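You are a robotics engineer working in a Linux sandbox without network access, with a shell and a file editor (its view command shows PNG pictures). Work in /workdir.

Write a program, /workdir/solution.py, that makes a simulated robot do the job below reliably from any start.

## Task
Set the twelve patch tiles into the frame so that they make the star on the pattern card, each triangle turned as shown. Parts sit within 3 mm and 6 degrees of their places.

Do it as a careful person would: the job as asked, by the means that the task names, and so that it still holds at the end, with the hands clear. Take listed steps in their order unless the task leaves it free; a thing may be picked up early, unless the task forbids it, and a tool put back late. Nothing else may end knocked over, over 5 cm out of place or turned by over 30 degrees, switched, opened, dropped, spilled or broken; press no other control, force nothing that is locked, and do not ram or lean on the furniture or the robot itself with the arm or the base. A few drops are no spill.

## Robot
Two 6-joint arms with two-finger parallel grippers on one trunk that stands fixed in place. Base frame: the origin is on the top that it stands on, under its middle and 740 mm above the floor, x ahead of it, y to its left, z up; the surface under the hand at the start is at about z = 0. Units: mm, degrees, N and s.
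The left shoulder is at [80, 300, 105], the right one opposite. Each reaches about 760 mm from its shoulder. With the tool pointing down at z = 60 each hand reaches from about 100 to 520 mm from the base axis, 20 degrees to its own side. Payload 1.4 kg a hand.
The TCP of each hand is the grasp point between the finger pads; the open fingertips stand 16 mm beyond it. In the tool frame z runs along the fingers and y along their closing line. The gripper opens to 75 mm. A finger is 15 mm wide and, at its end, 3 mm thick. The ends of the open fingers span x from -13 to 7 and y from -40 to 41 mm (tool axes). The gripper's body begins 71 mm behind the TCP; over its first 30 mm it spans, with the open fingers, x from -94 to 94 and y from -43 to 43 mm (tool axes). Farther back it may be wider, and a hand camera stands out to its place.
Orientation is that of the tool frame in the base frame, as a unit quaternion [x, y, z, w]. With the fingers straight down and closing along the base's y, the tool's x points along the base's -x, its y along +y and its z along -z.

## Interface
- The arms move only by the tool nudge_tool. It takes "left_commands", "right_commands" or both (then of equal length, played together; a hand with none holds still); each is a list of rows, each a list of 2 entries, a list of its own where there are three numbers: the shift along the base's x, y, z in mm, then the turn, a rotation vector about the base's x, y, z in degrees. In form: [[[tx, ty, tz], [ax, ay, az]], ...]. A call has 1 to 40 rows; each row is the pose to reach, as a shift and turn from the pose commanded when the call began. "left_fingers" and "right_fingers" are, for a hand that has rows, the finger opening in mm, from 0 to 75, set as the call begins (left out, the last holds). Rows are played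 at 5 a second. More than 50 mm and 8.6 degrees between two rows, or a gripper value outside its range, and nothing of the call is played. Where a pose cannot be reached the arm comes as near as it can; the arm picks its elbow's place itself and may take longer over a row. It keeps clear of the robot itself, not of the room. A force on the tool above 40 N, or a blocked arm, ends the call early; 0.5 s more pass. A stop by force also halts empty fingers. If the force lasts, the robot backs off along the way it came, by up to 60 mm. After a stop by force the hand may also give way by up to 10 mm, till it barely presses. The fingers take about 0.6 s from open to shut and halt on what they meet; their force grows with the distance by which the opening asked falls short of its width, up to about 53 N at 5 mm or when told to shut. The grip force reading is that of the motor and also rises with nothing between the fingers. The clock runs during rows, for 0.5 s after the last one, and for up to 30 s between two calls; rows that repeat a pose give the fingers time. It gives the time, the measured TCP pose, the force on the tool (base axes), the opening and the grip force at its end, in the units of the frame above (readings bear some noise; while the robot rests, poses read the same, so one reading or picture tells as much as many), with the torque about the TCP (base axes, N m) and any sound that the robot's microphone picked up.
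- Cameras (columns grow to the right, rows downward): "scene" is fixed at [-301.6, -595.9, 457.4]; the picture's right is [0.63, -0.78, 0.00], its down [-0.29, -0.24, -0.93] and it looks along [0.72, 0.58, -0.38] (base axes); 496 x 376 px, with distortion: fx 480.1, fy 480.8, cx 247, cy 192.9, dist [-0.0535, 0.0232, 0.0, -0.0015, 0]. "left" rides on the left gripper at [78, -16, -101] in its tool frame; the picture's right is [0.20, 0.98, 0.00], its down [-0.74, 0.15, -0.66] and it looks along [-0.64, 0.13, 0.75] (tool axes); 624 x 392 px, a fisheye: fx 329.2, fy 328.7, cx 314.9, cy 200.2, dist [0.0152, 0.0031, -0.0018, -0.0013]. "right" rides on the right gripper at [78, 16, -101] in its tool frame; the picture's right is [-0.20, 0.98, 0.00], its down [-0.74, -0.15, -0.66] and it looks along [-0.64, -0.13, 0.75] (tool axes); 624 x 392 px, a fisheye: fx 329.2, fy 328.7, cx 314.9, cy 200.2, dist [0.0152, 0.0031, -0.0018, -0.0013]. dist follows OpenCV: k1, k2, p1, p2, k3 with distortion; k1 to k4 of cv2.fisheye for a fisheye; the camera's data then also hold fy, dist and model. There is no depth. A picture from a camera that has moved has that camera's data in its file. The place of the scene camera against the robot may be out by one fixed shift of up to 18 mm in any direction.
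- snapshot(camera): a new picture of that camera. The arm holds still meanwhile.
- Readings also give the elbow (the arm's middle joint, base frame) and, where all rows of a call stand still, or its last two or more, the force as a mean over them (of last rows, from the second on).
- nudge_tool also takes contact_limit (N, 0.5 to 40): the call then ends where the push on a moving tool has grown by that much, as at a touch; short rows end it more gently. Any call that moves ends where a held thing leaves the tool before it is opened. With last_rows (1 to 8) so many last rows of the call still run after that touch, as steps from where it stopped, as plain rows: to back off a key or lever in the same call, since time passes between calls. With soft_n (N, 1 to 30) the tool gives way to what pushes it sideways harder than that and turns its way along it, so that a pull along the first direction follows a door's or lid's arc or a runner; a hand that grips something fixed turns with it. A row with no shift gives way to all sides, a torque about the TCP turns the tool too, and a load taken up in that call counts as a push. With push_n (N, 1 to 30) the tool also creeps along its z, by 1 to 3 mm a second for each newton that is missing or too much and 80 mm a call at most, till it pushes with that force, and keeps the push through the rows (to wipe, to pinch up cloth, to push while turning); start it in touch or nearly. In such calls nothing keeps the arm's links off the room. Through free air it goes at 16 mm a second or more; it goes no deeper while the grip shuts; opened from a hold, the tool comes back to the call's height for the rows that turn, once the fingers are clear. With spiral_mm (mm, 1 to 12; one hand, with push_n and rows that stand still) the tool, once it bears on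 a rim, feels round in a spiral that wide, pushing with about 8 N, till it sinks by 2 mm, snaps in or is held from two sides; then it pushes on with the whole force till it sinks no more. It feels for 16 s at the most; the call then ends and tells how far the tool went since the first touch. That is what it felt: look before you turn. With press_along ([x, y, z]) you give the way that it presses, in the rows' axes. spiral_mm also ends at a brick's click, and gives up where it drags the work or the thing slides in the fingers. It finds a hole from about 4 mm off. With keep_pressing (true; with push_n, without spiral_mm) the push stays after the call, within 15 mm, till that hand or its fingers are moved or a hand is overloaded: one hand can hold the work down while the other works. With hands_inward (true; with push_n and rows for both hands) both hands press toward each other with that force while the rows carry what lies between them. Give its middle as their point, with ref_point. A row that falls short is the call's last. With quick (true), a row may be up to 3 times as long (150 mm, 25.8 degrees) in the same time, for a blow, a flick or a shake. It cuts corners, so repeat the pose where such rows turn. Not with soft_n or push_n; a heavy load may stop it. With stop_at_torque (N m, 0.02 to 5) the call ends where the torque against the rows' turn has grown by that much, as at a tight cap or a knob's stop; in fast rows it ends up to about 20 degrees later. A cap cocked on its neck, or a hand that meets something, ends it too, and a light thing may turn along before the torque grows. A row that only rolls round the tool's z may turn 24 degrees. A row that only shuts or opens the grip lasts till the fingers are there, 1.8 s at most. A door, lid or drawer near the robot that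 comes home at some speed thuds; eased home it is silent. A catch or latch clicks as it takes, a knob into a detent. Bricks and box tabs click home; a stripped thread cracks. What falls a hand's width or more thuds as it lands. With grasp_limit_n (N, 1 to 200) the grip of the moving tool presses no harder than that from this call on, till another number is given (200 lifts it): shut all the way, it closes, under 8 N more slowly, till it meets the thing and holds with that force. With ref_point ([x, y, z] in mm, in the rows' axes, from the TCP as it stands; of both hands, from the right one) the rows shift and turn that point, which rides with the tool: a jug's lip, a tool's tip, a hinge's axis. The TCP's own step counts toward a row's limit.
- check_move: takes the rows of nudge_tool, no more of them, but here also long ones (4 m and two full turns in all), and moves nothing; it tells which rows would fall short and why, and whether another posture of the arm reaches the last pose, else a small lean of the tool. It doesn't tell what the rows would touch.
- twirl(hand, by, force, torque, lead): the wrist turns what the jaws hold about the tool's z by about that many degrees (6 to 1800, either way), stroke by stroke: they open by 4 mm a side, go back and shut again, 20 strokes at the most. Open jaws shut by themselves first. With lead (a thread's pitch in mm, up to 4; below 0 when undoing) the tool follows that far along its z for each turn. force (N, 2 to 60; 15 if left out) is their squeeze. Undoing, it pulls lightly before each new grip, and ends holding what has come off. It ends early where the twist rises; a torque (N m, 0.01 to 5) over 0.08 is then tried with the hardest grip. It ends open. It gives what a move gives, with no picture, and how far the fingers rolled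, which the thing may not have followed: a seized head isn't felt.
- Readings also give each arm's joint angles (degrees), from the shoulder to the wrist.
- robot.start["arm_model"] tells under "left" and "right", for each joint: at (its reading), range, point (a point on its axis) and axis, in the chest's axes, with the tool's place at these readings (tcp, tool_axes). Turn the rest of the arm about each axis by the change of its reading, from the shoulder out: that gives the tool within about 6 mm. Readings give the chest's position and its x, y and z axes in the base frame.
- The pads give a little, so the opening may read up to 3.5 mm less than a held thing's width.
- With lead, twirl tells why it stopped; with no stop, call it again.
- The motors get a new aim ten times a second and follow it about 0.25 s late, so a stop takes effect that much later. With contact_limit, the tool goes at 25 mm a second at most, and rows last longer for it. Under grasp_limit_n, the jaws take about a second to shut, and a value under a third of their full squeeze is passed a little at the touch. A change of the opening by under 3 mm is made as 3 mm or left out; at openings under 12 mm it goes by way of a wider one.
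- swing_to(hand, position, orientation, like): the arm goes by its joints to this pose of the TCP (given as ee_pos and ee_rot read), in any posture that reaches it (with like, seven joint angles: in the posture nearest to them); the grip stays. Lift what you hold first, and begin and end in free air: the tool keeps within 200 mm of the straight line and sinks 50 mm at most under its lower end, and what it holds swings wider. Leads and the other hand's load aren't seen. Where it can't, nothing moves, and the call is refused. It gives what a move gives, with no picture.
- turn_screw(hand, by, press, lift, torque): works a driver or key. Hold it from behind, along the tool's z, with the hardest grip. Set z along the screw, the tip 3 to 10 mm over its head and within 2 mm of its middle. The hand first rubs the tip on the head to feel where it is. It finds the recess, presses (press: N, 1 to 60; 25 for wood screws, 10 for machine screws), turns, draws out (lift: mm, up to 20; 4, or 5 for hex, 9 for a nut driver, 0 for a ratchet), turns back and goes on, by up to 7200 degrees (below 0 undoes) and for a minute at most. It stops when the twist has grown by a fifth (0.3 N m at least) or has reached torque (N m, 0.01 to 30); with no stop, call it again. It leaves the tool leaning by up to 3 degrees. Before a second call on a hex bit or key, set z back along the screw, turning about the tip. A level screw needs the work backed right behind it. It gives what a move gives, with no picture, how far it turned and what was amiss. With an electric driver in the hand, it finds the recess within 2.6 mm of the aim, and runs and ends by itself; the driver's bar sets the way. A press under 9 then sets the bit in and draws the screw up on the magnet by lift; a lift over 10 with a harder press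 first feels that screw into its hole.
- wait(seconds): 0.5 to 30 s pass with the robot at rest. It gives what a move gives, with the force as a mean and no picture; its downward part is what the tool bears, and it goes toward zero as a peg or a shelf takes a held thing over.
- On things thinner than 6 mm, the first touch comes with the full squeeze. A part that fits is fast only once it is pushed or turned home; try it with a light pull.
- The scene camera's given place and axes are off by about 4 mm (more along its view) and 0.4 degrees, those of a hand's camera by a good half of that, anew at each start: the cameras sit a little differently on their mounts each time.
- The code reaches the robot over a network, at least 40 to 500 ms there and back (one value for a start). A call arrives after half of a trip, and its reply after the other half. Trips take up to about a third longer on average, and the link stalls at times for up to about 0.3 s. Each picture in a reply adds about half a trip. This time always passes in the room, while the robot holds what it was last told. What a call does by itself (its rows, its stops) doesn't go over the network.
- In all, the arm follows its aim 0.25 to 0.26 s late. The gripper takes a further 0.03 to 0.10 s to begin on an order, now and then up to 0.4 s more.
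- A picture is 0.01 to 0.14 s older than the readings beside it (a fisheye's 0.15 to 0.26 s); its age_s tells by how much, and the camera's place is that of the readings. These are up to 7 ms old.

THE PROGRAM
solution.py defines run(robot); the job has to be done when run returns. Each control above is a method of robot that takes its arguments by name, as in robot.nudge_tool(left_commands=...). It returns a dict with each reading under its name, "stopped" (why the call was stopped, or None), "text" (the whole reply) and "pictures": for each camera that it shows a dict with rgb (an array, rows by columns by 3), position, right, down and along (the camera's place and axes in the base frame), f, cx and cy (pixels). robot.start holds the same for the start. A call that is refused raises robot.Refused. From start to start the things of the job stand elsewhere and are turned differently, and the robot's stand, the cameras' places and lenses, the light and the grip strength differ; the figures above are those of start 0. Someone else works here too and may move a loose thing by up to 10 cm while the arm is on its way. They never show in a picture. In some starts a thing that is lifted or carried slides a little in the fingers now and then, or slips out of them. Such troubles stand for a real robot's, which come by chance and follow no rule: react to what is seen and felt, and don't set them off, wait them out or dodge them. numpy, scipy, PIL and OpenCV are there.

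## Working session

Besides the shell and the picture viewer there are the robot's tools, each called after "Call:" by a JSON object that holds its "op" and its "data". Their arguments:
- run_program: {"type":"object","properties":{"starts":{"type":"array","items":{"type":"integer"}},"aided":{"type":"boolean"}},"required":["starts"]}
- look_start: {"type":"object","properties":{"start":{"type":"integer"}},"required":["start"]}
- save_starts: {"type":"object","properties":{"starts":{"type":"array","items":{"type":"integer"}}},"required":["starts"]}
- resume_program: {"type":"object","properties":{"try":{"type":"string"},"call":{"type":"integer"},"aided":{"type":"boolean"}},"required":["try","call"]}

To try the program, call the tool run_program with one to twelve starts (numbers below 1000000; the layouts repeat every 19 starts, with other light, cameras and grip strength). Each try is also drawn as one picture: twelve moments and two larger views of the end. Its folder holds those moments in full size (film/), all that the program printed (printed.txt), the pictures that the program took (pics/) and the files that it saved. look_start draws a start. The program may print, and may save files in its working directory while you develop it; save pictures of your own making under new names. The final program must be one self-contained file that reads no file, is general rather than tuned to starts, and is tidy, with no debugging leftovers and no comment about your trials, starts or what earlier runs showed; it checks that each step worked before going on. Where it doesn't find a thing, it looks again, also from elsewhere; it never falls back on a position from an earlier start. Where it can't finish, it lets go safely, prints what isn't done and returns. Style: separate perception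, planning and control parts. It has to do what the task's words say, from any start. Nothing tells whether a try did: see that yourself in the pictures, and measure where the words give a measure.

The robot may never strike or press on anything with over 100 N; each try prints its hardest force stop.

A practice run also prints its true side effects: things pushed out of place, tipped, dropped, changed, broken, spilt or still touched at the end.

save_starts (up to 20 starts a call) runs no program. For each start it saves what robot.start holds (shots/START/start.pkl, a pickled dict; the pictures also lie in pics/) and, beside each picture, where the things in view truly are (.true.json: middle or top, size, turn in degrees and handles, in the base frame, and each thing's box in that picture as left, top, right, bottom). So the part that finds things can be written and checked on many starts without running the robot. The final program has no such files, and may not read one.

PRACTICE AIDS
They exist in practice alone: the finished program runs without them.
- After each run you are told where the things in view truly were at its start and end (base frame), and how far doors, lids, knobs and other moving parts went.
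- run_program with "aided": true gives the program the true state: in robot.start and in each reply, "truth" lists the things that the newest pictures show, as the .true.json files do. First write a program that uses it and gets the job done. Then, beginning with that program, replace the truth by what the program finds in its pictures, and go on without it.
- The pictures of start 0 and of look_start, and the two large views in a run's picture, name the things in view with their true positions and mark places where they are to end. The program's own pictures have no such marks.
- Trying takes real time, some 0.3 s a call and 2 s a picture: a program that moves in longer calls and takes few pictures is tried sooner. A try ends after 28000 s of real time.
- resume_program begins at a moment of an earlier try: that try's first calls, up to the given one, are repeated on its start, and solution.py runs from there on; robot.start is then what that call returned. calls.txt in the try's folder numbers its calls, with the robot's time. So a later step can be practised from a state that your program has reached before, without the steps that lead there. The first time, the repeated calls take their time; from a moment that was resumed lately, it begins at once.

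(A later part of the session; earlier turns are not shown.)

View /tmp/m0.png

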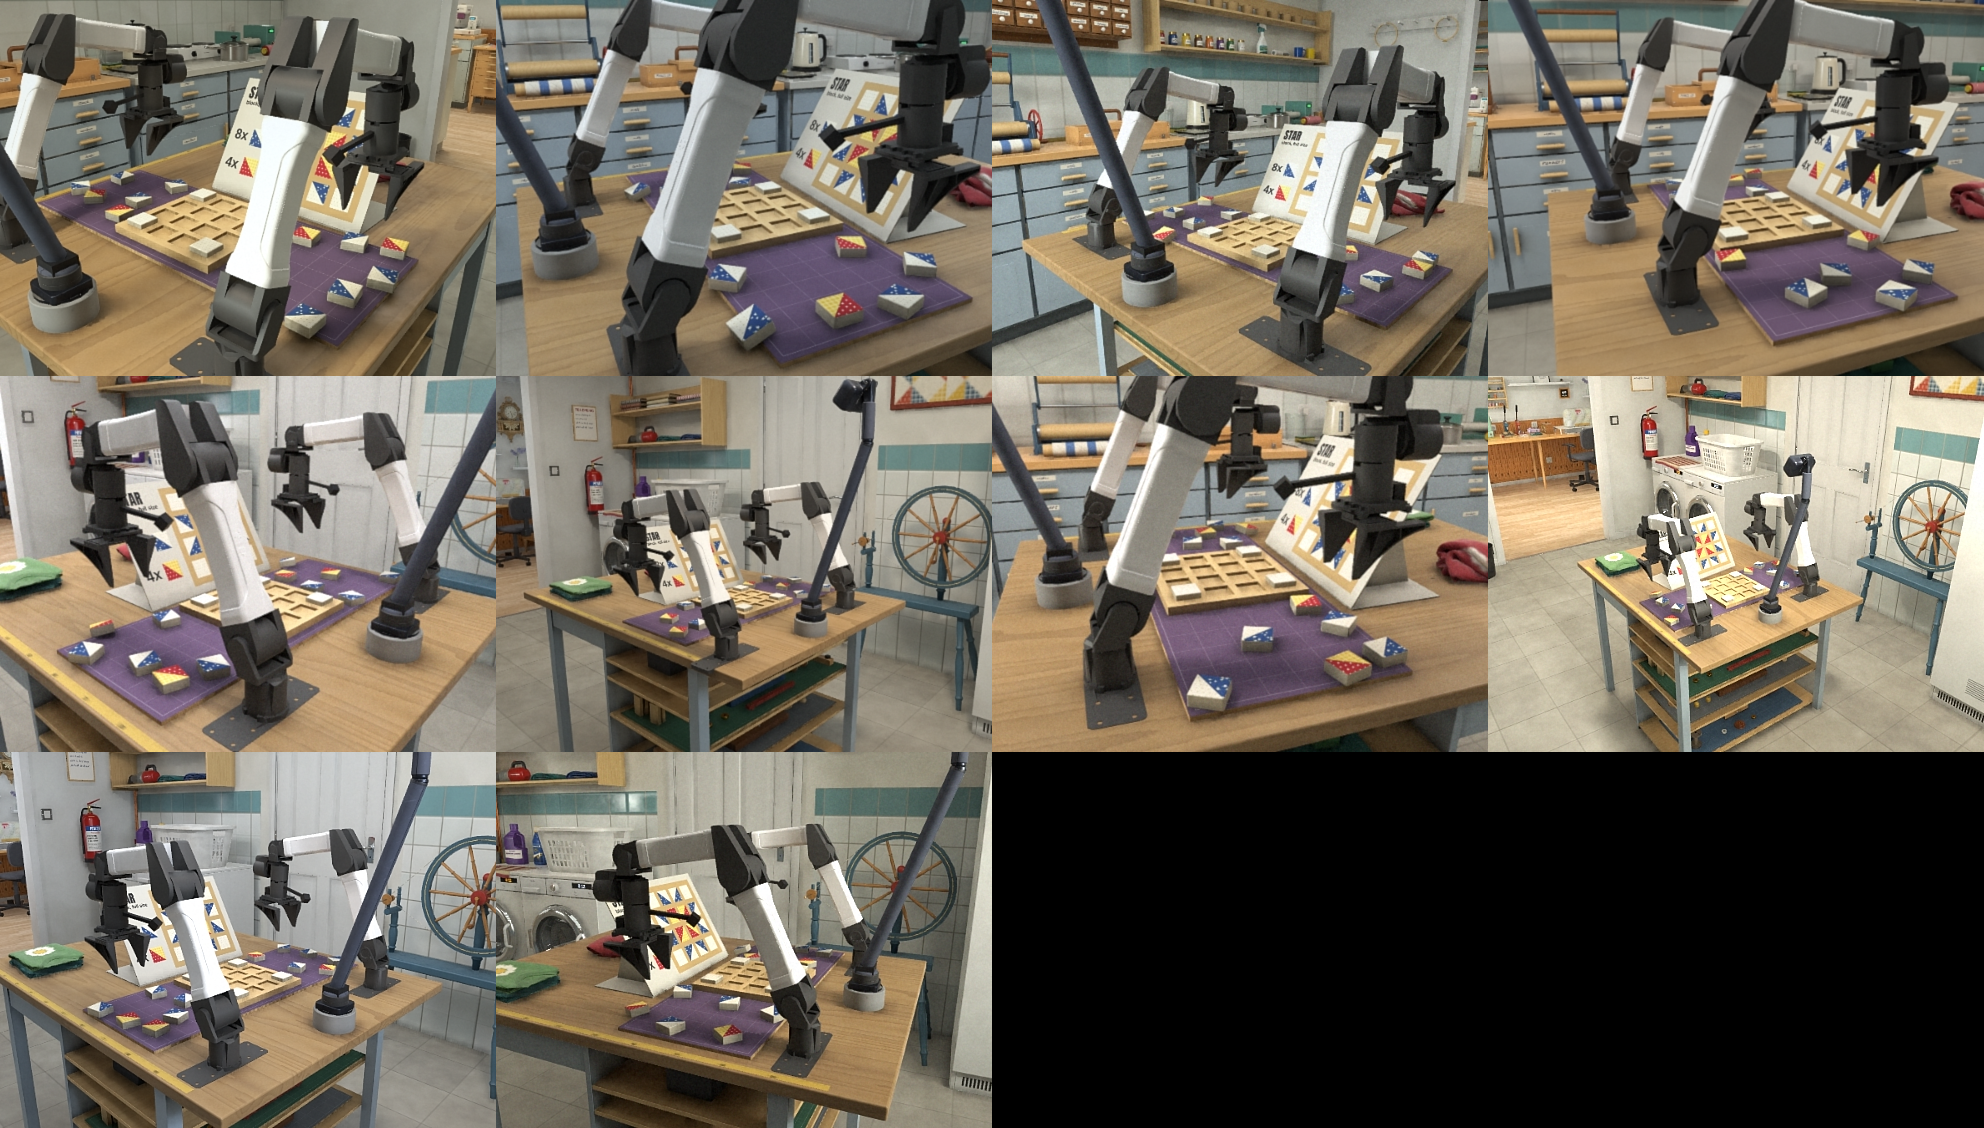

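View /tmp/m1.png

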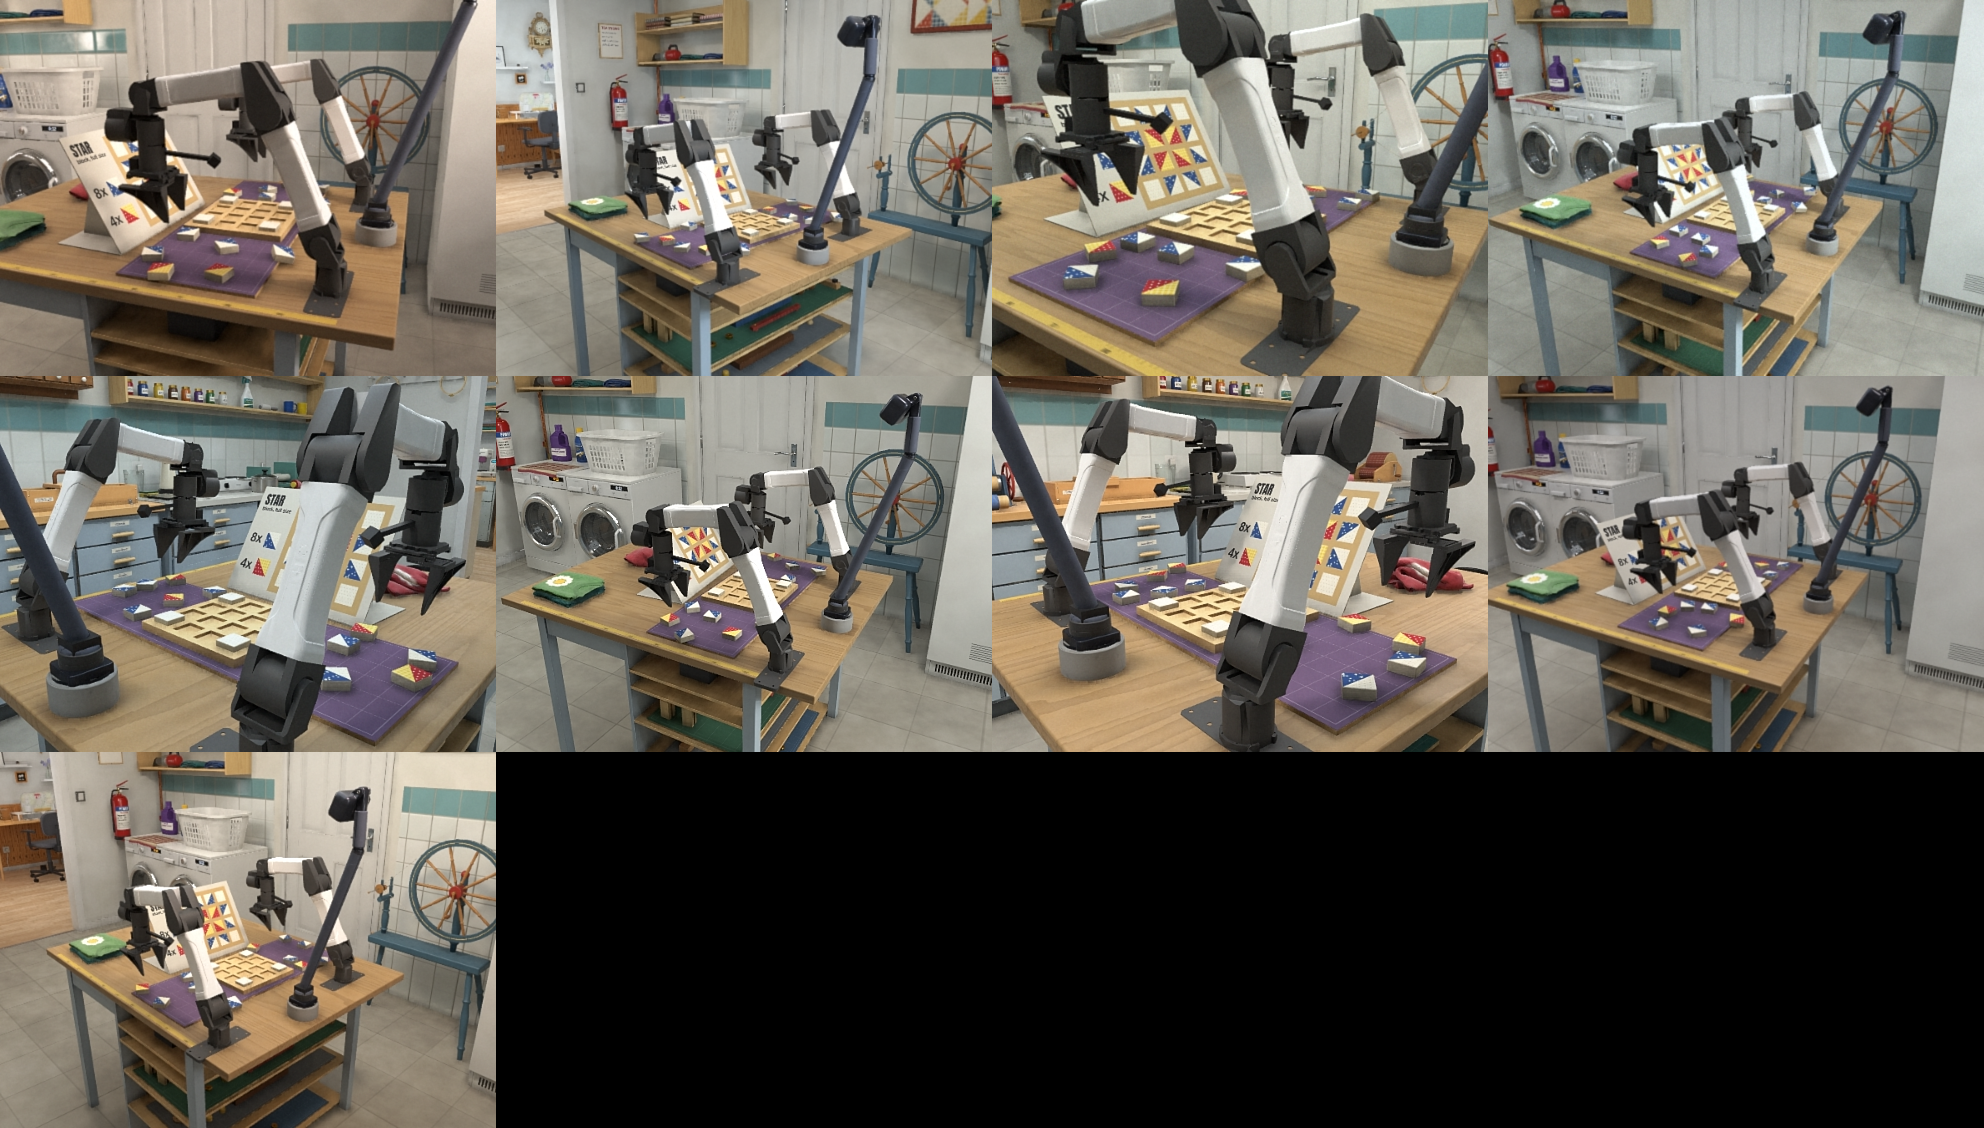

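```bash
cd /workdir && python3 - <<'E'
import pickle, json, numpy as np, cv2
ims=[]
for i in [1,3,5,7,13,17]:
    s=pickle.load(open(f'shots/{i}/start.pkl','rb'))
    ims.append(np.hstack([s['pictures']['right']['rgb'],s['pictures']['left']['rgb']]))
m=np.vstack(ims[:4])
cv2.imwrite(f'/tmp/m0.png',m[:,:,::-1])
for i in range(19):
    s=pickle.load(open(f'shots/{i}/start.pkl','rb'))
    p=s['pictures']['left'];q=s['pictures']['right']
    print(i,s['left_ee_pos'],s['right_ee_pos'],p['rgb'].shape,p['f'],p['fy'],p['cx'],p['cy'],p['dist'],p['model'],p['position'],p['along'], q['f'], s['arm_model']['left']['point'][0])
E
```

```text
0 [398.9, 298.3, 124.5] [397.4, -298.1, 131.0] (392, 624, 3) 329.2 328.7 314.9 200.2 [ 0.0152  0.0031 -0.0018 -0.0013] fisheye [320.4 281.8 224.7] [ 0.646   0.1343 -0.7514] 329.2 [60.0, 300.0, -40.9]
1 [399.3, 297.6, 123.6] [397.4, -298.1, 130.9] (392, 624, 3) 329.2 328.7 314.9 200.2 [ 0.0152  0.0031 -0.0018 -0.0013] fisheye [320.5 281.9 223.3] [ 0.645   0.1331 -0.7525] 329.2 [60.0, 300.0, -40.9]
2 [399.6, 297.5, 115.7] [398.3, -298.2, 130.7] (392, 624, 3) 329.2 328.7 314.9 200.2 [ 0.0152  0.0031 -0.0018 -0.0013] fisheye [320.7 281.8 215.3] [ 0.6467  0.1323 -0.7512] 329.2 [60.0, 300.0, -40.9]
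3 [396.7, 298.4, 132.0] [397.5, -298.2, 131.0] (392, 624, 3) 329.2 328.7 314.9 200.2 [ 0.0152  0.0031 -0.0018 -0.0013] fisheye [319.3 281.8 232.7] [ 0.6394  0.1332 -0.7573] 329.2 [60.0, 300.0, -40.9]
4 [398.3, 297.6, 132.9] [398.9, -297.9, 130.8] (392, 624, 3) 329.2 328.7 314.9 200.2 [ 0.0152  0.0031 -0.0018 -0.0013] fisheye [319.9 282.1 232.6] [ 0.6457  0.1309 -0.7522] 329.2 [60.0, 300.0, -40.9]
5 [398.6, 298.1, 124.4] [398.1, -298.2, 130.6] (392, 624, 3) 329.2 328.7 314.9 200.2 [ 0.0152  0.0031 -0.0018 -0.0013] fisheye [320.1 281.6 224.2] [ 0.6458  0.1297 -0.7525] 329.2 [60.0, 300.0, -40.9]
6 [398.8, 297.6, 126.3] [397.9, -298.5, 131.0] (392, 624, 3) 329.2 328.7 314.9 200.2 [ 0.0152  0.0031 -0.0018 -0.0013] fisheye [320.4 281.8 226.1] [ 0.6449  0.1313 -0.7528] 329.2 [60.0, 300.0, -40.9]
7 [398.5, 297.6, 132.6] [396.9, -297.9, 131.5] (392, 624, 3) 329.2 328.7 314.9 200.2 [ 0.0152  0.0031 -0.0018 -0.0013] fisheye [320.3 281.7 232.9] [ 0.6449  0.1338 -0.7525] 329.2 [60.0, 300.0, -40.9]
8 [398.6, 297.6, 132.7] [397.4, -298.6, 129.5] (392, 624, 3) 329.2 328.7 314.9 200.2 [ 0.0152  0.0031 -0.0018 -0.0013] fisheye [320.  281.6 232.9] [ 0.6435  0.133  -0.7538] 329.2 [60.0, 300.0, -40.9]
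9 [398.9, 297.5, 125.0] [399.0, -298.1, 130.5] (392, 624, 3) 329.2 328.7 314.9 200.2 [ 0.0152  0.0031 -0.0018 -0.0013] fisheye [320.3 281.7 225.2] [ 0.6436  0.1325 -0.7538] 329.2 [60.0, 300.0, -40.9]
10 [397.7, 297.9, 131.3] [398.2, -298.1, 130.7] (392, 624, 3) 329.2 328.7 314.9 200.2 [ 0.0152  0.0031 -0.0018 -0.0013] fisheye [319.5 281.8 231.6] [ 0.643   0.131  -0.7545] 329.2 [60.0, 300.0, -40.9]
11 [398.7, 297.9, 126.2] [397.8, -298.2, 130.5] (392, 624, 3) 329.2 328.7 314.9 200.2 [ 0.0152  0.0031 -0.0018 -0.0013] fisheye [320.7 281.9 226.2] [ 0.6449  0.132  -0.7529] 329.2 [60.0, 300.0, -40.9]
12 [398.0, 297.8, 131.7] [397.6, -297.7, 131.0] (392, 624, 3) 329.2 328.7 314.9 200.2 [ 0.0152  0.0031 -0.0018 -0.0013] fisheye [319.7 281.8 231.8] [ 0.6415  0.132  -0.7557] 329.2 [60.0, 300.0, -40.9]
13 [397.3, 297.6, 132.2] [398.3, -298.3, 130.8] (392, 624, 3) 329.2 328.7 314.9 200.2 [ 0.0152  0.0031 -0.0018 -0.0013] fisheye [319.7 281.5 232.8] [ 0.6408  0.1313 -0.7564] 329.2 [60.0, 300.0, -40.9]
14 [399.9, 297.5, 112.6] [398.0, -298.1, 130.9] (392, 624, 3) 329.2 328.7 314.9 200.2 [ 0.0152  0.0031 -0.0018 -0.0013] fisheye [320.6 281.4 212.1] [ 0.6471  0.1313 -0.751 ] 329.2 [60.0, 300.0, -40.9]
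15 [398.3, 298.0, 133.6] [396.7, -298.0, 131.5] (392, 624, 3) 329.2 328.7 314.9 200.2 [ 0.0152  0.0031 -0.0018 -0.0013] fisheye [320.  281.9 234. ] [ 0.6428  0.135  -0.7541] 329.2 [60.0, 300.0, -40.9]
16 [397.9, 298.1, 136.1] [396.9, -298.0, 131.0] (392, 624, 3) 329.2 328.7 314.9 200.2 [ 0.0152  0.0031 -0.0018 -0.0013] fisheye [319.6 282.1 236. ] [ 0.6434  0.1321 -0.7541] 329.2 [60.0, 300.0, -40.9]
17 [399.5, 297.7, 113.5] [398.3, -298.1, 131.0] (392, 624, 3) 329.2 328.7 314.9 200.2 [ 0.0152  0.0031 -0.0018 -0.0013] fisheye [320.8 281.6 213.1] [ 0.6482  0.1332 -0.7498] 329.2 [60.0, 300.0, -40.9]
18 [398.8, 297.8, 124.9] [398.9, -297.3, 130.8] (392, 624, 3) 329.2 328.7 314.9 200.2 [ 0.0152  0.0031 -0.0018 -0.0013] fisheye [320.2 281.5 224.6] [ 0.6456  0.1317 -0.7522] 329.2 [60.0, 300.0, -40.9]
```

View /tmp/m0.png

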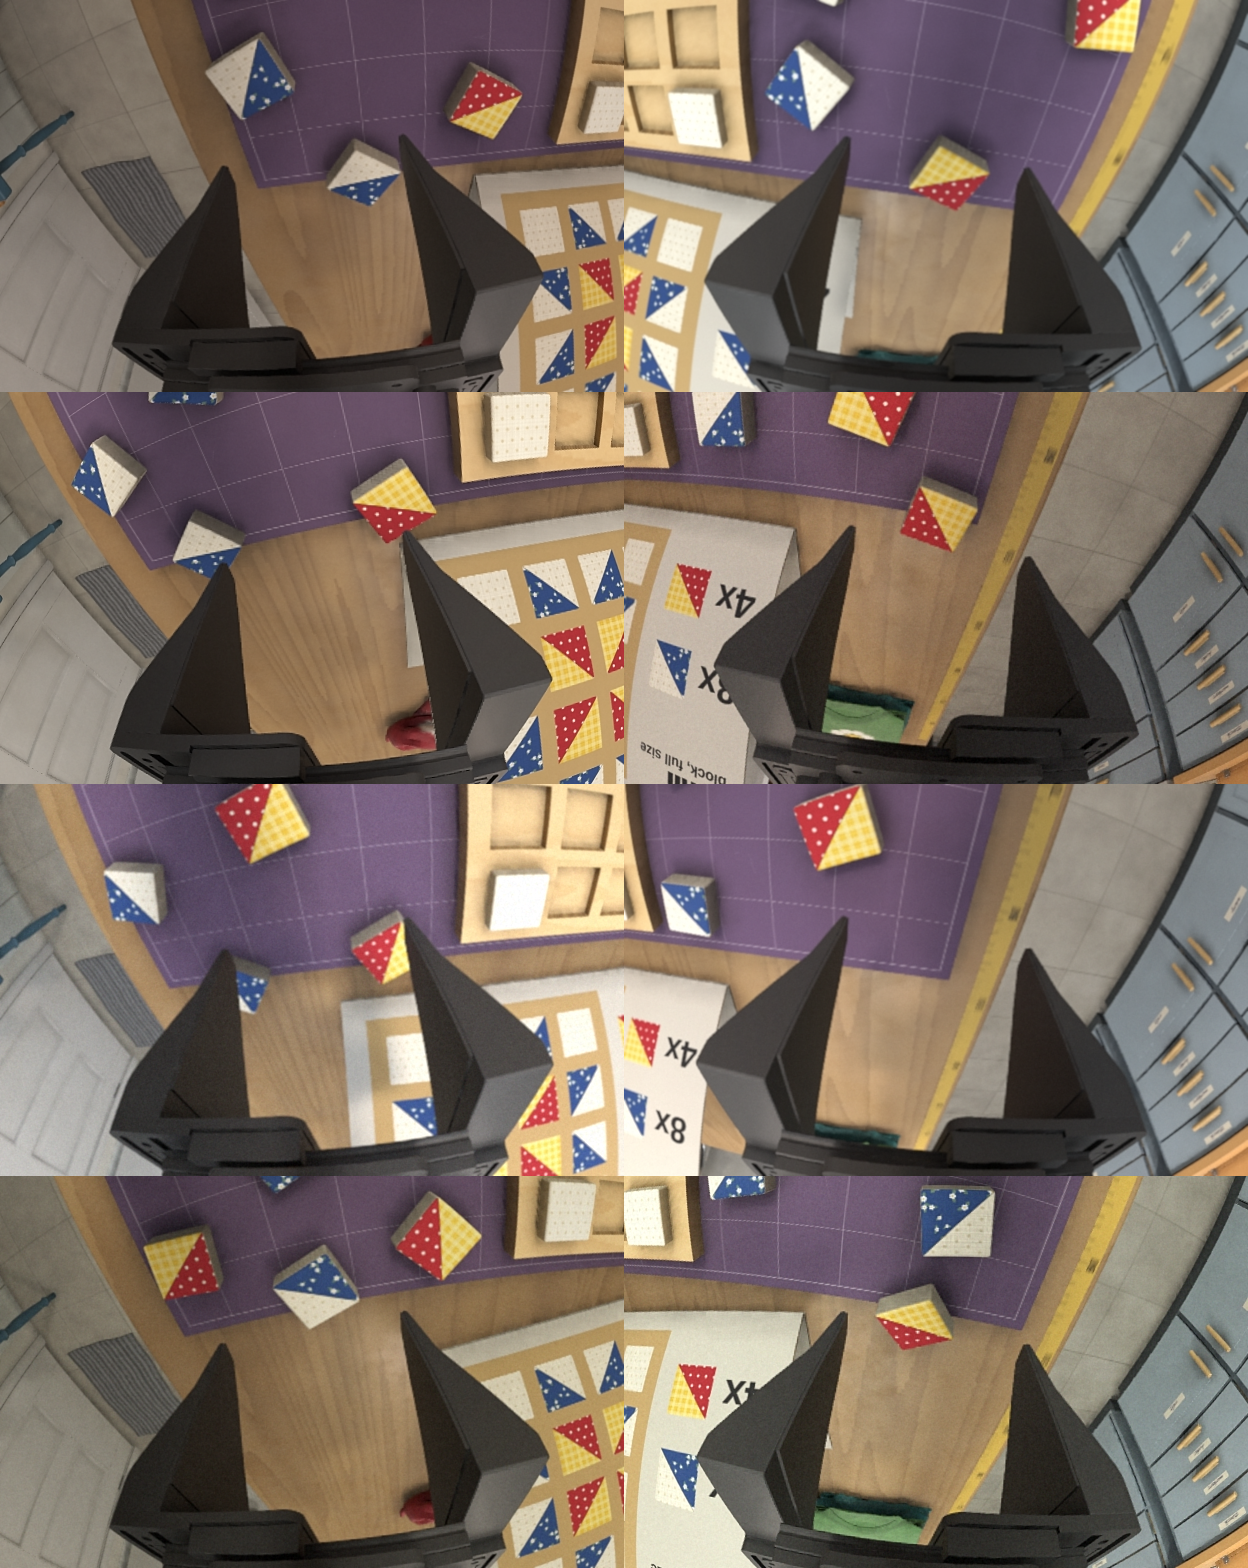

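```bash
cd /workdir && mkdir -p dev && cat > solution.py <<'E'
import numpy as np, pickle
from scipy.spatial.transform import Rotation as Rot
DOWN=np.diag([-1.,1,-1])
def rz(a): return Rot.from_euler('z',a,degrees=True).as_matrix()
def ry(a): return Rot.from_euler('y',a,degrees=True).as_matrix()
LOG=[]
class Arm:
    def __init__(s,robot,h):
        s.r=robot;s.h=h;s.last=robot.start
        s.p=np.array(robot.start[h+'_ee_pos']);s.R=Rot.from_quat(robot.start[h+'_ee_rot']).as_matrix()
    def go(s,p,R,hold=1,step=30,**k):
        p=np.array(p,float);d=p-s.p;w=Rot.from_matrix(R@s.R.T).as_rotvec(degrees=True)
        n=max(1,int(np.ceil(max(np.linalg.norm(d)/step,np.linalg.norm(w)/7))))
        rows=[[list(d*i/n),list(w*i/n)] for i in range(1,n+1)]
        rows+=[rows[-1]]*hold
        o=s.r.nudge_tool(**{s.h+'_commands':rows},**k)
        s.p=p;s.R=R;s.last=o
        e=np.array(o[s.h+'_ee_pos'])-p
        er=Rot.from_matrix(Rot.from_quat(o[s.h+'_ee_rot']).as_matrix()@R.T).as_rotvec(degrees=True)
        print(s.h,'t',o['clock'],'cmd',p.round(1),'err',e.round(1),er.round(1),o['stopped'],o[s.h+'_contact_force'],o[s.h+'_joint angles'],list(o['pictures']))
        return o
    def snap(s):
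        o=s.r.snapshot(camera=s.h);LOG.append((s.h,o));return o
def run(robot):
    print(robot.start.keys())
    T={t['name']:t for t in robot.start['truth']}
    F=np.array(T['patch frame']['centre'])
    for h,sg in(('left',1),('right',-1)):
        a=Arm(robot,h)
        o=a.go([330,sg*300,230],DOWN)
        if h=='left':print(o['text'])
        o=a.snap()
        if h=='left':print(o['text'],o.keys(),o['truth'])
        a.go([250,sg*300,230],ry(20)@DOWN);a.snap()
        a.go([F[0]-80,F[1]+sg*60,220],DOWN);a.snap()
        a.go([F[0]-80,F[1]+sg*60,220],ry(-20)@DOWN);a.snap()
        a.go([F[0]-20,F[1],180],ry(20)@DOWN);a.snap()
        a.go([F[0]-20,F[1],100],DOWN);a.snap()
        a.go([F[0]+29,F[1]+29,70],DOWN);a.snap()
        a.go([F[0]+29,F[1]+29,70],rz(-sg*90)@DOWN);a.snap()
        a.go([F[0]+29,F[1]+29,150],rz(-sg*90)@DOWN);a.snap()
        a.go([330,sg*300,200],DOWN)
    pickle.dump(LOG,open('log.pkl','wb'))
E
```

```text
(no output)
```

Call:
{"op": "run_program", "data": {"starts": [0], "aided": true}}

```text
start 0: the program ran to its end; ended at 40 s after 38 calls; force stops 2, the hardest at 44 N; side effects: none; picture: runs/003_start0/film.png
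truly, at the start (base frame, mm): red patch tile middle [430.0, -165.0, 18.0], turned -83.0 degrees; blue patch tile middle [470.0, -252.0, 18.0], turned -166.0 degrees; blue patch tile middle [457.0, 234.0, 18.0], turned 158.0 degrees; red patch tile middle [265.0, 210.0, 18.0], turned -176.0 degrees; blue patch tile middle [339.0, 236.0, 18.0], turned 176.0 degrees; blue patch tile middle [301.0, -321.0, 18.0], turned -81.0 degrees; red patch tile middle [289.0, 335.0, 18.0], turned 135.0 degrees; blue patch tile middle [378.0, -351.0, 18.0], turned 102.0 degrees; blue patch tile middle [201.0, -309.0, 18.0], turned 178.0 degrees; red patch tile middle [495.0, -323.0, 18.0], turned -80.0 degrees; blue patch tile middle [411.0, 389.0, 18.0], turned -91.0 degrees; blue patch tile middle [299.0, 411.0, 18.0], turned -31.0 degrees; patch frame middle [345.0, 30.0, 23.0], turned -90.0 degrees; purple work board middle [345.0, 30.0, 4.0], turned -90.0 degrees; star pattern card middle [626.0, -26.0, 133.0], turned -91.0 degrees
truly, at the end (base frame, mm): red patch tile middle [430.0, -165.0, 18.0], turned -83.0 degrees; blue patch tile middle [470.0, -252.0, 18.0], turned -166.0 degrees; blue patch tile middle [457.0, 234.0, 18.0], turned 158.0 degrees; red patch tile middle [265.0, 210.0, 18.0], turned -176.0 degrees; blue patch tile middle [339.0, 236.0, 18.0], turned 176.0 degrees; blue patch tile middle [301.0, -321.0, 18.0], turned -81.0 degrees; red patch tile middle [289.0, 335.0, 18.0], turned 135.0 degrees; blue patch tile middle [378.0, -351.0, 18.0], turned 102.0 degrees; blue patch tile middle [201.0, -309.0, 18.0], turned 178.0 degrees; red patch tile middle [495.0, -323.0, 18.0], turned -80.0 degrees; blue patch tile middle [411.0, 389.0, 18.0], turned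 -91.0 degrees; blue patch tile middle [299.0, 411.0, 18.0], turned -31.0 degrees; patch frame middle [346.0, 30.0, 23.0], turned -90.0 degrees; purple work board middle [345.0, 30.0, 4.0], turned -90.0 degrees; star pattern card middle [626.0, -26.0, 133.0], turned -91.0 degrees
 t 10.2 cmd [325.  30. 100.] err [102.4  14.8 -56.7] [  0.  -29.2   0. ] None [3.0, -3.8, 3.2] [38.2, 26.8, 0.0, 91.4, 38.1, 107.6, 34.5] []
left t 11.7 cmd [374.  59.  70.] err [ 62.4  -9.3 -26.2] [ -1.7 -27.4  -0.5] stopped in row 3 (left hand): the force on the tool passed its limit at 42 N (the readings are from after the stop); the commanded pose is now the measured one [-0.2, -2.2, 5.4] [35.8, 27.8, 0.0, 89.5, 38.8, 104.1, 32.4] []
left t 15.3 cmd [374.  59.  70.] err [ 68.6 -15.7 -24. ] [-29.5  -0.   -0.7] None [-2.1, -0.2, 2.1] [29.1, 34.4, 0.0, 78.2, 52.1, 64.5, -58.1] []
left t 17.0 cmd [374.  59. 150.] err [ 62.3  -8.6 -28.1] [-27.7   1.3  -0.2] None [1.7, -0.6, 1.0] [29.0, 34.4, 0.0, 60.5, 72.1, 65.2, -58.5] []
left t 20.6 cmd [330. 300. 200.] err [ 63.7  -7.7 -28.4] [ -1.5 -27.5  -0.7] None [1.2, -0.2, 0.6] [0.7, -1.7, 0.0, 97.3, 56.9, 88.8, 0.3] []
right t 21.6 cmd [ 330. -300.  230.] err [ 44.1   0.7 -67.1] [ 0.2  0.2 -0.3] None [0.6, 0.5, -1.1] [0.0, 20.4, 0.0, 71.8, 88.0, 89.8, 0.3] []
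right t 22.7 cmd [ 250. -300.  230.] err [121.1   1.2 -67.6] [  0.2 -19.7  -0.4] None [3.0, 0.7, 0.6] [0.1, 19.7, 0.0, 72.8, 87.8, 89.8, 0.3] []
right t 25.7 cmd [265. -30. 220.] err [121.7   2.5 -66.8] [  0.1 -19.8   0.1] None [-4.7, -5.0, -3.2] [41.1, 29.4, 0.0, 60.4, 75.0, 102.7, 39.3] []
right t 27.3 cmd [265. -30. 220.] err [120.8   1.2 -67.5] [  0.2 -19.7  -0.1] None [3.7, 4.1, 1.2] [46.9, 13.6, 0.0, 87.6, 49.1, 117.7, 39.5] []
right t 29.3 cmd [325.  30. 180.] err [ 97.4 -22.5 -51.9] [  0.2 -35.7  -0.3] None [-5.5, -4.4, -2.5] [40.5, 51.8, 0.0, 27.5, 88.5, 100.1, 39.7] []
right t 30.9 cmd [325.  30. 100.] err [ 97.6 -22.1 -52.5] [  0.3 -35.7  -0.1] None [1.9, 2.8, 0.6] [45.5, 29.8, 0.0, 87.7, 35.4, 114.4, 39.7] []
right t 32.6 cmd [374.  59.  70.] err [ 77.8 -36.1 -42.2] [ -3.  -32.5   3. ] None [-16.3, -8.2, 25.1] [44.3, 41.9, 0.0, 71.4, 43.5, 113.6, 36.3] []
right t 34.2 cmd [374.  59.  70.] err [ 65.7 -41.4 -36.6] [ 23.9 -20.2 -68.2] stopped in row 5 (right hand): the force on the tool passed its limit at 44 N (the readings are from after the stop); the commanded pose is now the measured one [-7.3, -6.3, 12.4] [42.7, 36.7, 0.0, 78.7, 38.1, 103.3, 19.5] []
right t 35.9 cmd [374.  59. 150.] err [ 70.3 -38.7 -46.2] [ 24.4 -20.4 -68.2] None [-1.7, -1.5, -2.8] [42.6, 36.3, 0.0, 63.5, 53.2, 103.4, 19.3] []
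right t 39.6 cmd [ 330. -300.  200.] err [ 71.1 -38.9 -44.2] [-20.6 -24.4 -67.9] None [-4.7, -0.8, -1.5] [1.0, 11.6, 0.0, 85.0, 75.4, 119.0, 68.5] []
```

```bash
cd /workdir && ls runs/003_start0 runs/003_start0/pics | head -40; head -c 5000 runs/003_start0/printed.txt; head -20 runs/003_start0/calls.txt
```

```text
runs/003_start0:
calls.txt
film
film.png
log.pkl
pics
printed.txt
solution.py

runs/003_start0/pics:
000_left.json
000_left.png
000_right.json
000_right.png
000_scene.json
000_scene.png
002_left.json
002_left.png
004_left.json
004_left.png
006_left.json
006_left.png
009_left.json
009_left.png
011_left.json
011_left.png
013_left.json
013_left.png
016_left.json
016_left.png
018_left.json
018_left.png
021_left.json
021_left.png
024_right.json
024_right.png
027_right.json
027_right.png
029_right.json
029_right.png
dict_keys(['stopped', 'text', 'clock', 'left_ee_pos', 'left_ee_rot', 'left_contact_force', 'left_wrist_torque', 'left_gripper_width', 'left_finger_force', 'left_joint angles', 'left_elbow', 'right_ee_pos', 'right_ee_rot', 'right_contact_force', 'right_wrist_torque', 'right_gripper_width', 'right_finger_force', 'right_joint angles', 'right_elbow', 'chest position', 'chest axes', 'truth', 'pictures', 'arm_model'])
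left t 1.2 cmd [330. 300. 230.] err [ 40.4  -1.3 -65. ] [-0.1 -0.2  0.3] None [3.7, 0.7, 0.2] [0.1, 19.2, 0.0, 72.9, 87.8, 89.9, 0.3] []
clock: 1.2
left_ee_pos: [370.4, 298.7, 165.0]
left_ee_rot: [-0.003, 1.0, -0.001, 0.002]
left_contact_force: [3.7, 0.7, 0.2]
left_wrist_torque: [0.01, -0.05, 0.03]
left_gripper_width: 75.0
left_finger_force: 0.0
left_joint angles: [0.1, 19.2, 0.0, 72.9, 87.8, 89.9, 0.3]
left_elbow: [166.8, 300.1, 354.0]
left hand out of reach, approached as far as the arm can: row 3 (row 3: joint 4 at its end (1 is at the shoulder); short by 25.0 mm and 0.0 degrees)
right_ee_pos: [397.3, -298.1, 131.0]
right_ee_rot: [0.002, 1.0, 0.002, -0.001]
right_contact_force: [0.4, -0.1, -0.2]
right_wrist_torque: [-0.02, 0.02, 0.02]
right_gripper_width: 75.0
right_finger_force: 0.1
right_joint angles: [0.2, 24.9, 0.0, 72.8, 82.4, 89.8, 0.4]
right_elbow: [191.2, -299.9, 345.1]
left joints allow a turn about the tool's z of: [120.0, -120.0]
chest position: [0.0, 0.0, 105.0]
chest axes: [[1.0, 0.0, 0.0], [0.0, 1.0, 0.0], [0.0, 0.0, 1.0]]
taken dict_keys(['stopped', 'text', 'taken', 'truth', 'pictures']) [{'name': 'red patch tile', 'centre': [430.0, -165.0, 18.0], 'size': [45.0, 45.0, 19.0], 'yaw': -83.0, 'tilt': 0, 'foot_top_z': [8.0, 27.0]}, {'name': 'blue patch tile', 'centre': [470.0, -252.0, 18.0], 'size': [45.0, 45.0, 19.0], 'yaw': -166.0, 'tilt': 0, 'foot_top_z': [8.0, 27.0]}, {'name': 'blue patch tile', 'centre': [457.0, 234.0, 18.0], 'size': [45.0, 45.0, 19.0], 'yaw': 158.0, 'tilt': 0, 'foot_top_z': [8.0, 27.0]}, {'name': 'red patch tile', 'centre': [265.0, 210.0, 18.0], 'size': [45.0, 45.0, 19.0], 'yaw': -176.0, 'tilt': 0, 'foot_top_z': [8.0, 27.0]}, {'name': 'blue patch tile', 'centre': [339.0, 236.0, 18.0], 'size': [45.0, 45.0, 19.0], 'yaw': 176.0, 'tilt': 0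, 'foot_top_z': [8.0, 27.0]}, {'name': 'blue patch tile', 'centre': [301.0, -321.0, 18.0], 'size': [45.0, 45.0, 19.0], 'yaw': -81.0, 'tilt': 0, 'foot_top_z': [8.0, 27.0]}, {'name': 'red patch tile', 'centre': [289.0, 335.0, 18.0], 'size': [45.0, 45.0, 19.0], 'yaw': 135.0, 'tilt': 0, 'foot_top_z': [8.0, 27.0]}, {'name': 'blue patch tile', 'centre': [378.0, -351.0, 18.0], 'size': [45.0, 45.0, 19.0], 'yaw': 102.0, 'tilt': 0, 'foot_top_z': [8.0, 27.0]}, {'name': 'blue patch tile', 'centre': [201.0, -309.0, 18.0], 'size': [45.0, 45.0, 19.0], 'yaw': 178.0, 'tilt': 0, 'foot_top_z': [8.0, 27.0]}, {'name': 'red patch tile', 'centre': [495.0, -323.0, 18.0], 'size': [45.0, 45.0, 19.0], 'yaw': -80.0, 'tilt': 0, 'foot_top_z': [8.0, 27.0]}, {'name': 'blue patch tile', 'centre': [411.0, 389.0, 18.0], 'size': [45.0, 45.0, 19.0], 'yaw': -91.0, 'tilt': 0, 'foot_top_z': [8.0, 27.0]}, {'name': 'blue patch tile', 'centre': [299.0, 411.0, 18.0], 'size': [45.0, 45.0, 19.0], 'yaw': -31.0, 'tilt': 0, 'foot_top_z': [8.0, 27.0]}, {'name': 'patch frame', 'centre': [345.0, 30.0, 23.0], 'size': [260.0, 260.0, 29.0], 'yaw': -90.0, 'tilt': 0, 'foot_top_z': [8.0, 37.0]}, {'name': 'purple work board', 'centre': [345.0, 30.0, 4.0], 'size': [800.0, 310.0, 8.0], 'yaw': -90.0, 'tilt': 0, 'foot_top_z': [0.0, 8.0]}, {'name': 'star pattern card', 'centre': [626.0, -26.0, 133.0], 'size': [420.0, 193.0, 265.0], 'yaw': -91.0, 'tilt': 0, 'foot_top_z': [0.0, 265.0]}]
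left t 2.2 cmd [250. 300. 230.] err [117.5  -1.1 -65.4] [ -0.1 -20.    0.4] None [3.7, -0.4, 1.4] [0.1, 18.6, 0.0, 73.8, 87.6, 89.9, 0.4] []
left t 4.8 cmd [265.  90. 220.] err [116.3  -1.2 -64.9] [ -0.2 -19.7   0.1] None [-2.3, 2.2, -1.5] [34.5, 18.0, 0.0, 76.3, 69.0, 100.8, 32.9] []
left t 6.5 cmd [265.  90. 220.] err [116.7  -1.  -65.7] [ -0.1 -19.4  -0. ] None [3.4, -2.2, 1.5] [40.1, 3.3, 0.0, 99.4, 45.1, 114.0, 33.0] []
left t 8.5 cmd [325.  30. 180.] err [106.4  11.4 -56.3] [ -0.7 -30.2   0.2] None [-7.3, 4.1, -4.2] [33.7, 47.1, 0.0, 37.2, 86.7, 95.1, 33.4] []
left t 10.2 cmd [325.  30. 100.] err [102.4  14.8 -56.7] [  0.  -29.2   0. ] None [3.0, -3.8, 3.2] [38.2, 26.8, 0.0, 91.4, 38.1, 107.6, 34.5] []
left t 11.7 cmd [374.  59.  70.] err [ 62.4  -9.3 -26.2] [ -1.7 -27.4  -0.5] stopped in row 3 (left hand): the force on the tool passed its limit at 42 N (the readings are from after the stop); the commanded pose is now the measured one [-0.2, -2.2, 5.4] [35.8, 27.8, 0.0, 89.5, 38.8, 104.1, 32.4] []
left t 15.3 cmd [374.  59.  70.] err [ 68.6 -15.7 -24. ] [-29.5  -0.   -0.7] None [-2.1, -0.2, 2.1] [29.1, 34.4, 0.0, 78.2, 52.1, 64.5, -58.1] []
left t 17.0 cmd [374.  59. 150.] err [ 62.3  -8.6 -28.1] [-27.7   1.3  -0.2] None [1.7, -0.6, 1.0] [29.0, 34.4, 0.0, 60.5, 72.1, 65.2, -58.5] []
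left t 20.6 cmd [330. 300. 1 1.2 s nudge_tool
2 1.3 s snapshot
3 2.2 s nudge_tool
4 2.4 s snapshot
5 4.8 s nudge_tool
6 5.0 s snapshot
7 6.5 s nudge_tool
8 6.6 s snapshot
9 8.5 s nudge_tool
10 8.7 s snapshot
11 10.2 s nudge_tool
12 10.3 s snapshot
13 11.7 s nudge_tool
14 11.8 s snapshot
15 15.3 s nudge_tool
16 15.5 s snapshot
17 17.0 s nudge_tool
18 17.1 s snapshot
19 20.6 s nudge_tool
20 21.6 s nudge_tool
```

View /workdir/runs/003_start0/film.png

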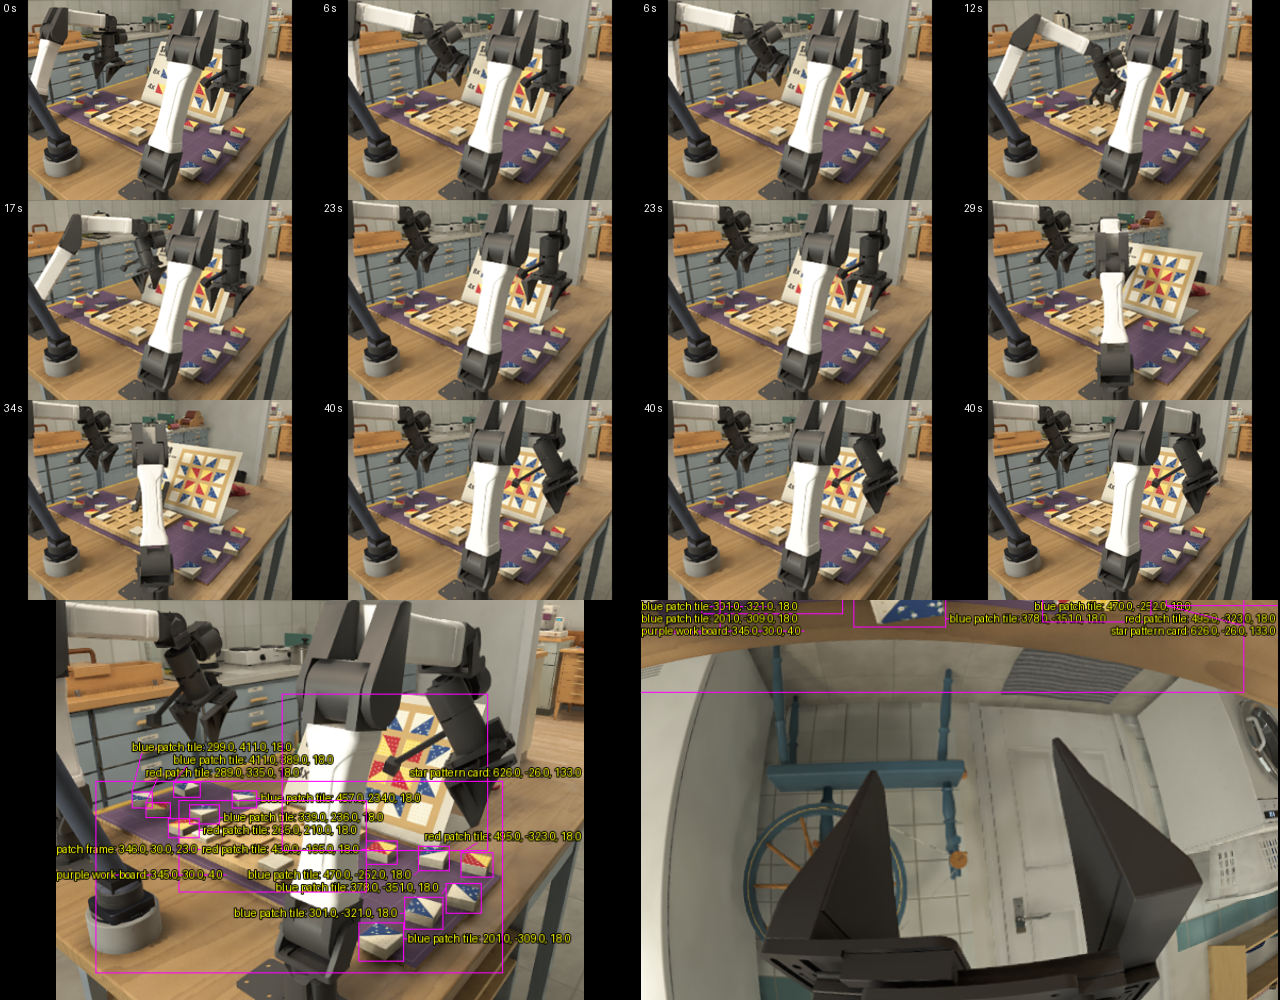

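```bash
cd /workdir && cat > dev/mont.py <<'E'
import sys,cv2,numpy as np
def mont(ims,cols,out,scale=1):
    h=max(i.shape[0] for i in ims);w=max(i.shape[1] for i in ims)
    ims=[cv2.copyMakeBorder(i,0,h-i.shape[0],0,w-i.shape[1],cv2.BORDER_CONSTANT) for i in ims]
    while len(ims)%cols: ims.append(ims[0]*0)
    m=np.vstack([np.hstack(ims[r:r+cols]) for r in range(0,len(ims),cols)])
    if scale!=1: m=cv2.resize(m,None,fx=scale,fy=scale,interpolation=cv2.INTER_AREA if scale<1 else cv2.INTER_CUBIC)
    cv2.imwrite(out,m)
if __name__=='__main__':
    ims=[]
    for f in sys.argv[3:]:
        i=cv2.imread(f);cv2.putText(i,f.split('/')[-1],(5,15),0,.5,(0,255,0),1);ims.append(i)
    mont(ims,int(sys.argv[2]),sys.argv[1])
E
ls runs/003_start0/pics/*.png; python3 dev/mont.py /tmp/m0.png 3 $(ls runs/003_start0/pics/*_left.png | tail -9); python3 - <<'E'
import pickle
L=pickle.load(open('/workdir/runs/003_start0/log.pkl','rb'))
print(L[0][1]['taken'], L[0][1]['pictures'].keys())
E
```

```text
runs/003_start0/pics/000_left.png
runs/003_start0/pics/000_right.png
runs/003_start0/pics/000_scene.png
runs/003_start0/pics/002_left.png
runs/003_start0/pics/004_left.png
runs/003_start0/pics/006_left.png
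runs/003_start0/pics/009_left.png
runs/003_start0/pics/011_left.png
runs/003_start0/pics/013_left.png
runs/003_start0/pics/016_left.png
runs/003_start0/pics/018_left.png
runs/003_start0/pics/021_left.png
runs/003_start0/pics/024_right.png
runs/003_start0/pics/027_right.png
runs/003_start0/pics/029_right.png
runs/003_start0/pics/031_right.png
runs/003_start0/pics/034_right.png
runs/003_start0/pics/036_right.png
runs/003_start0/pics/038_right.png
runs/003_start0/pics/040_right.png
runs/003_start0/pics/043_right.png
 dict_keys(['left'])
```

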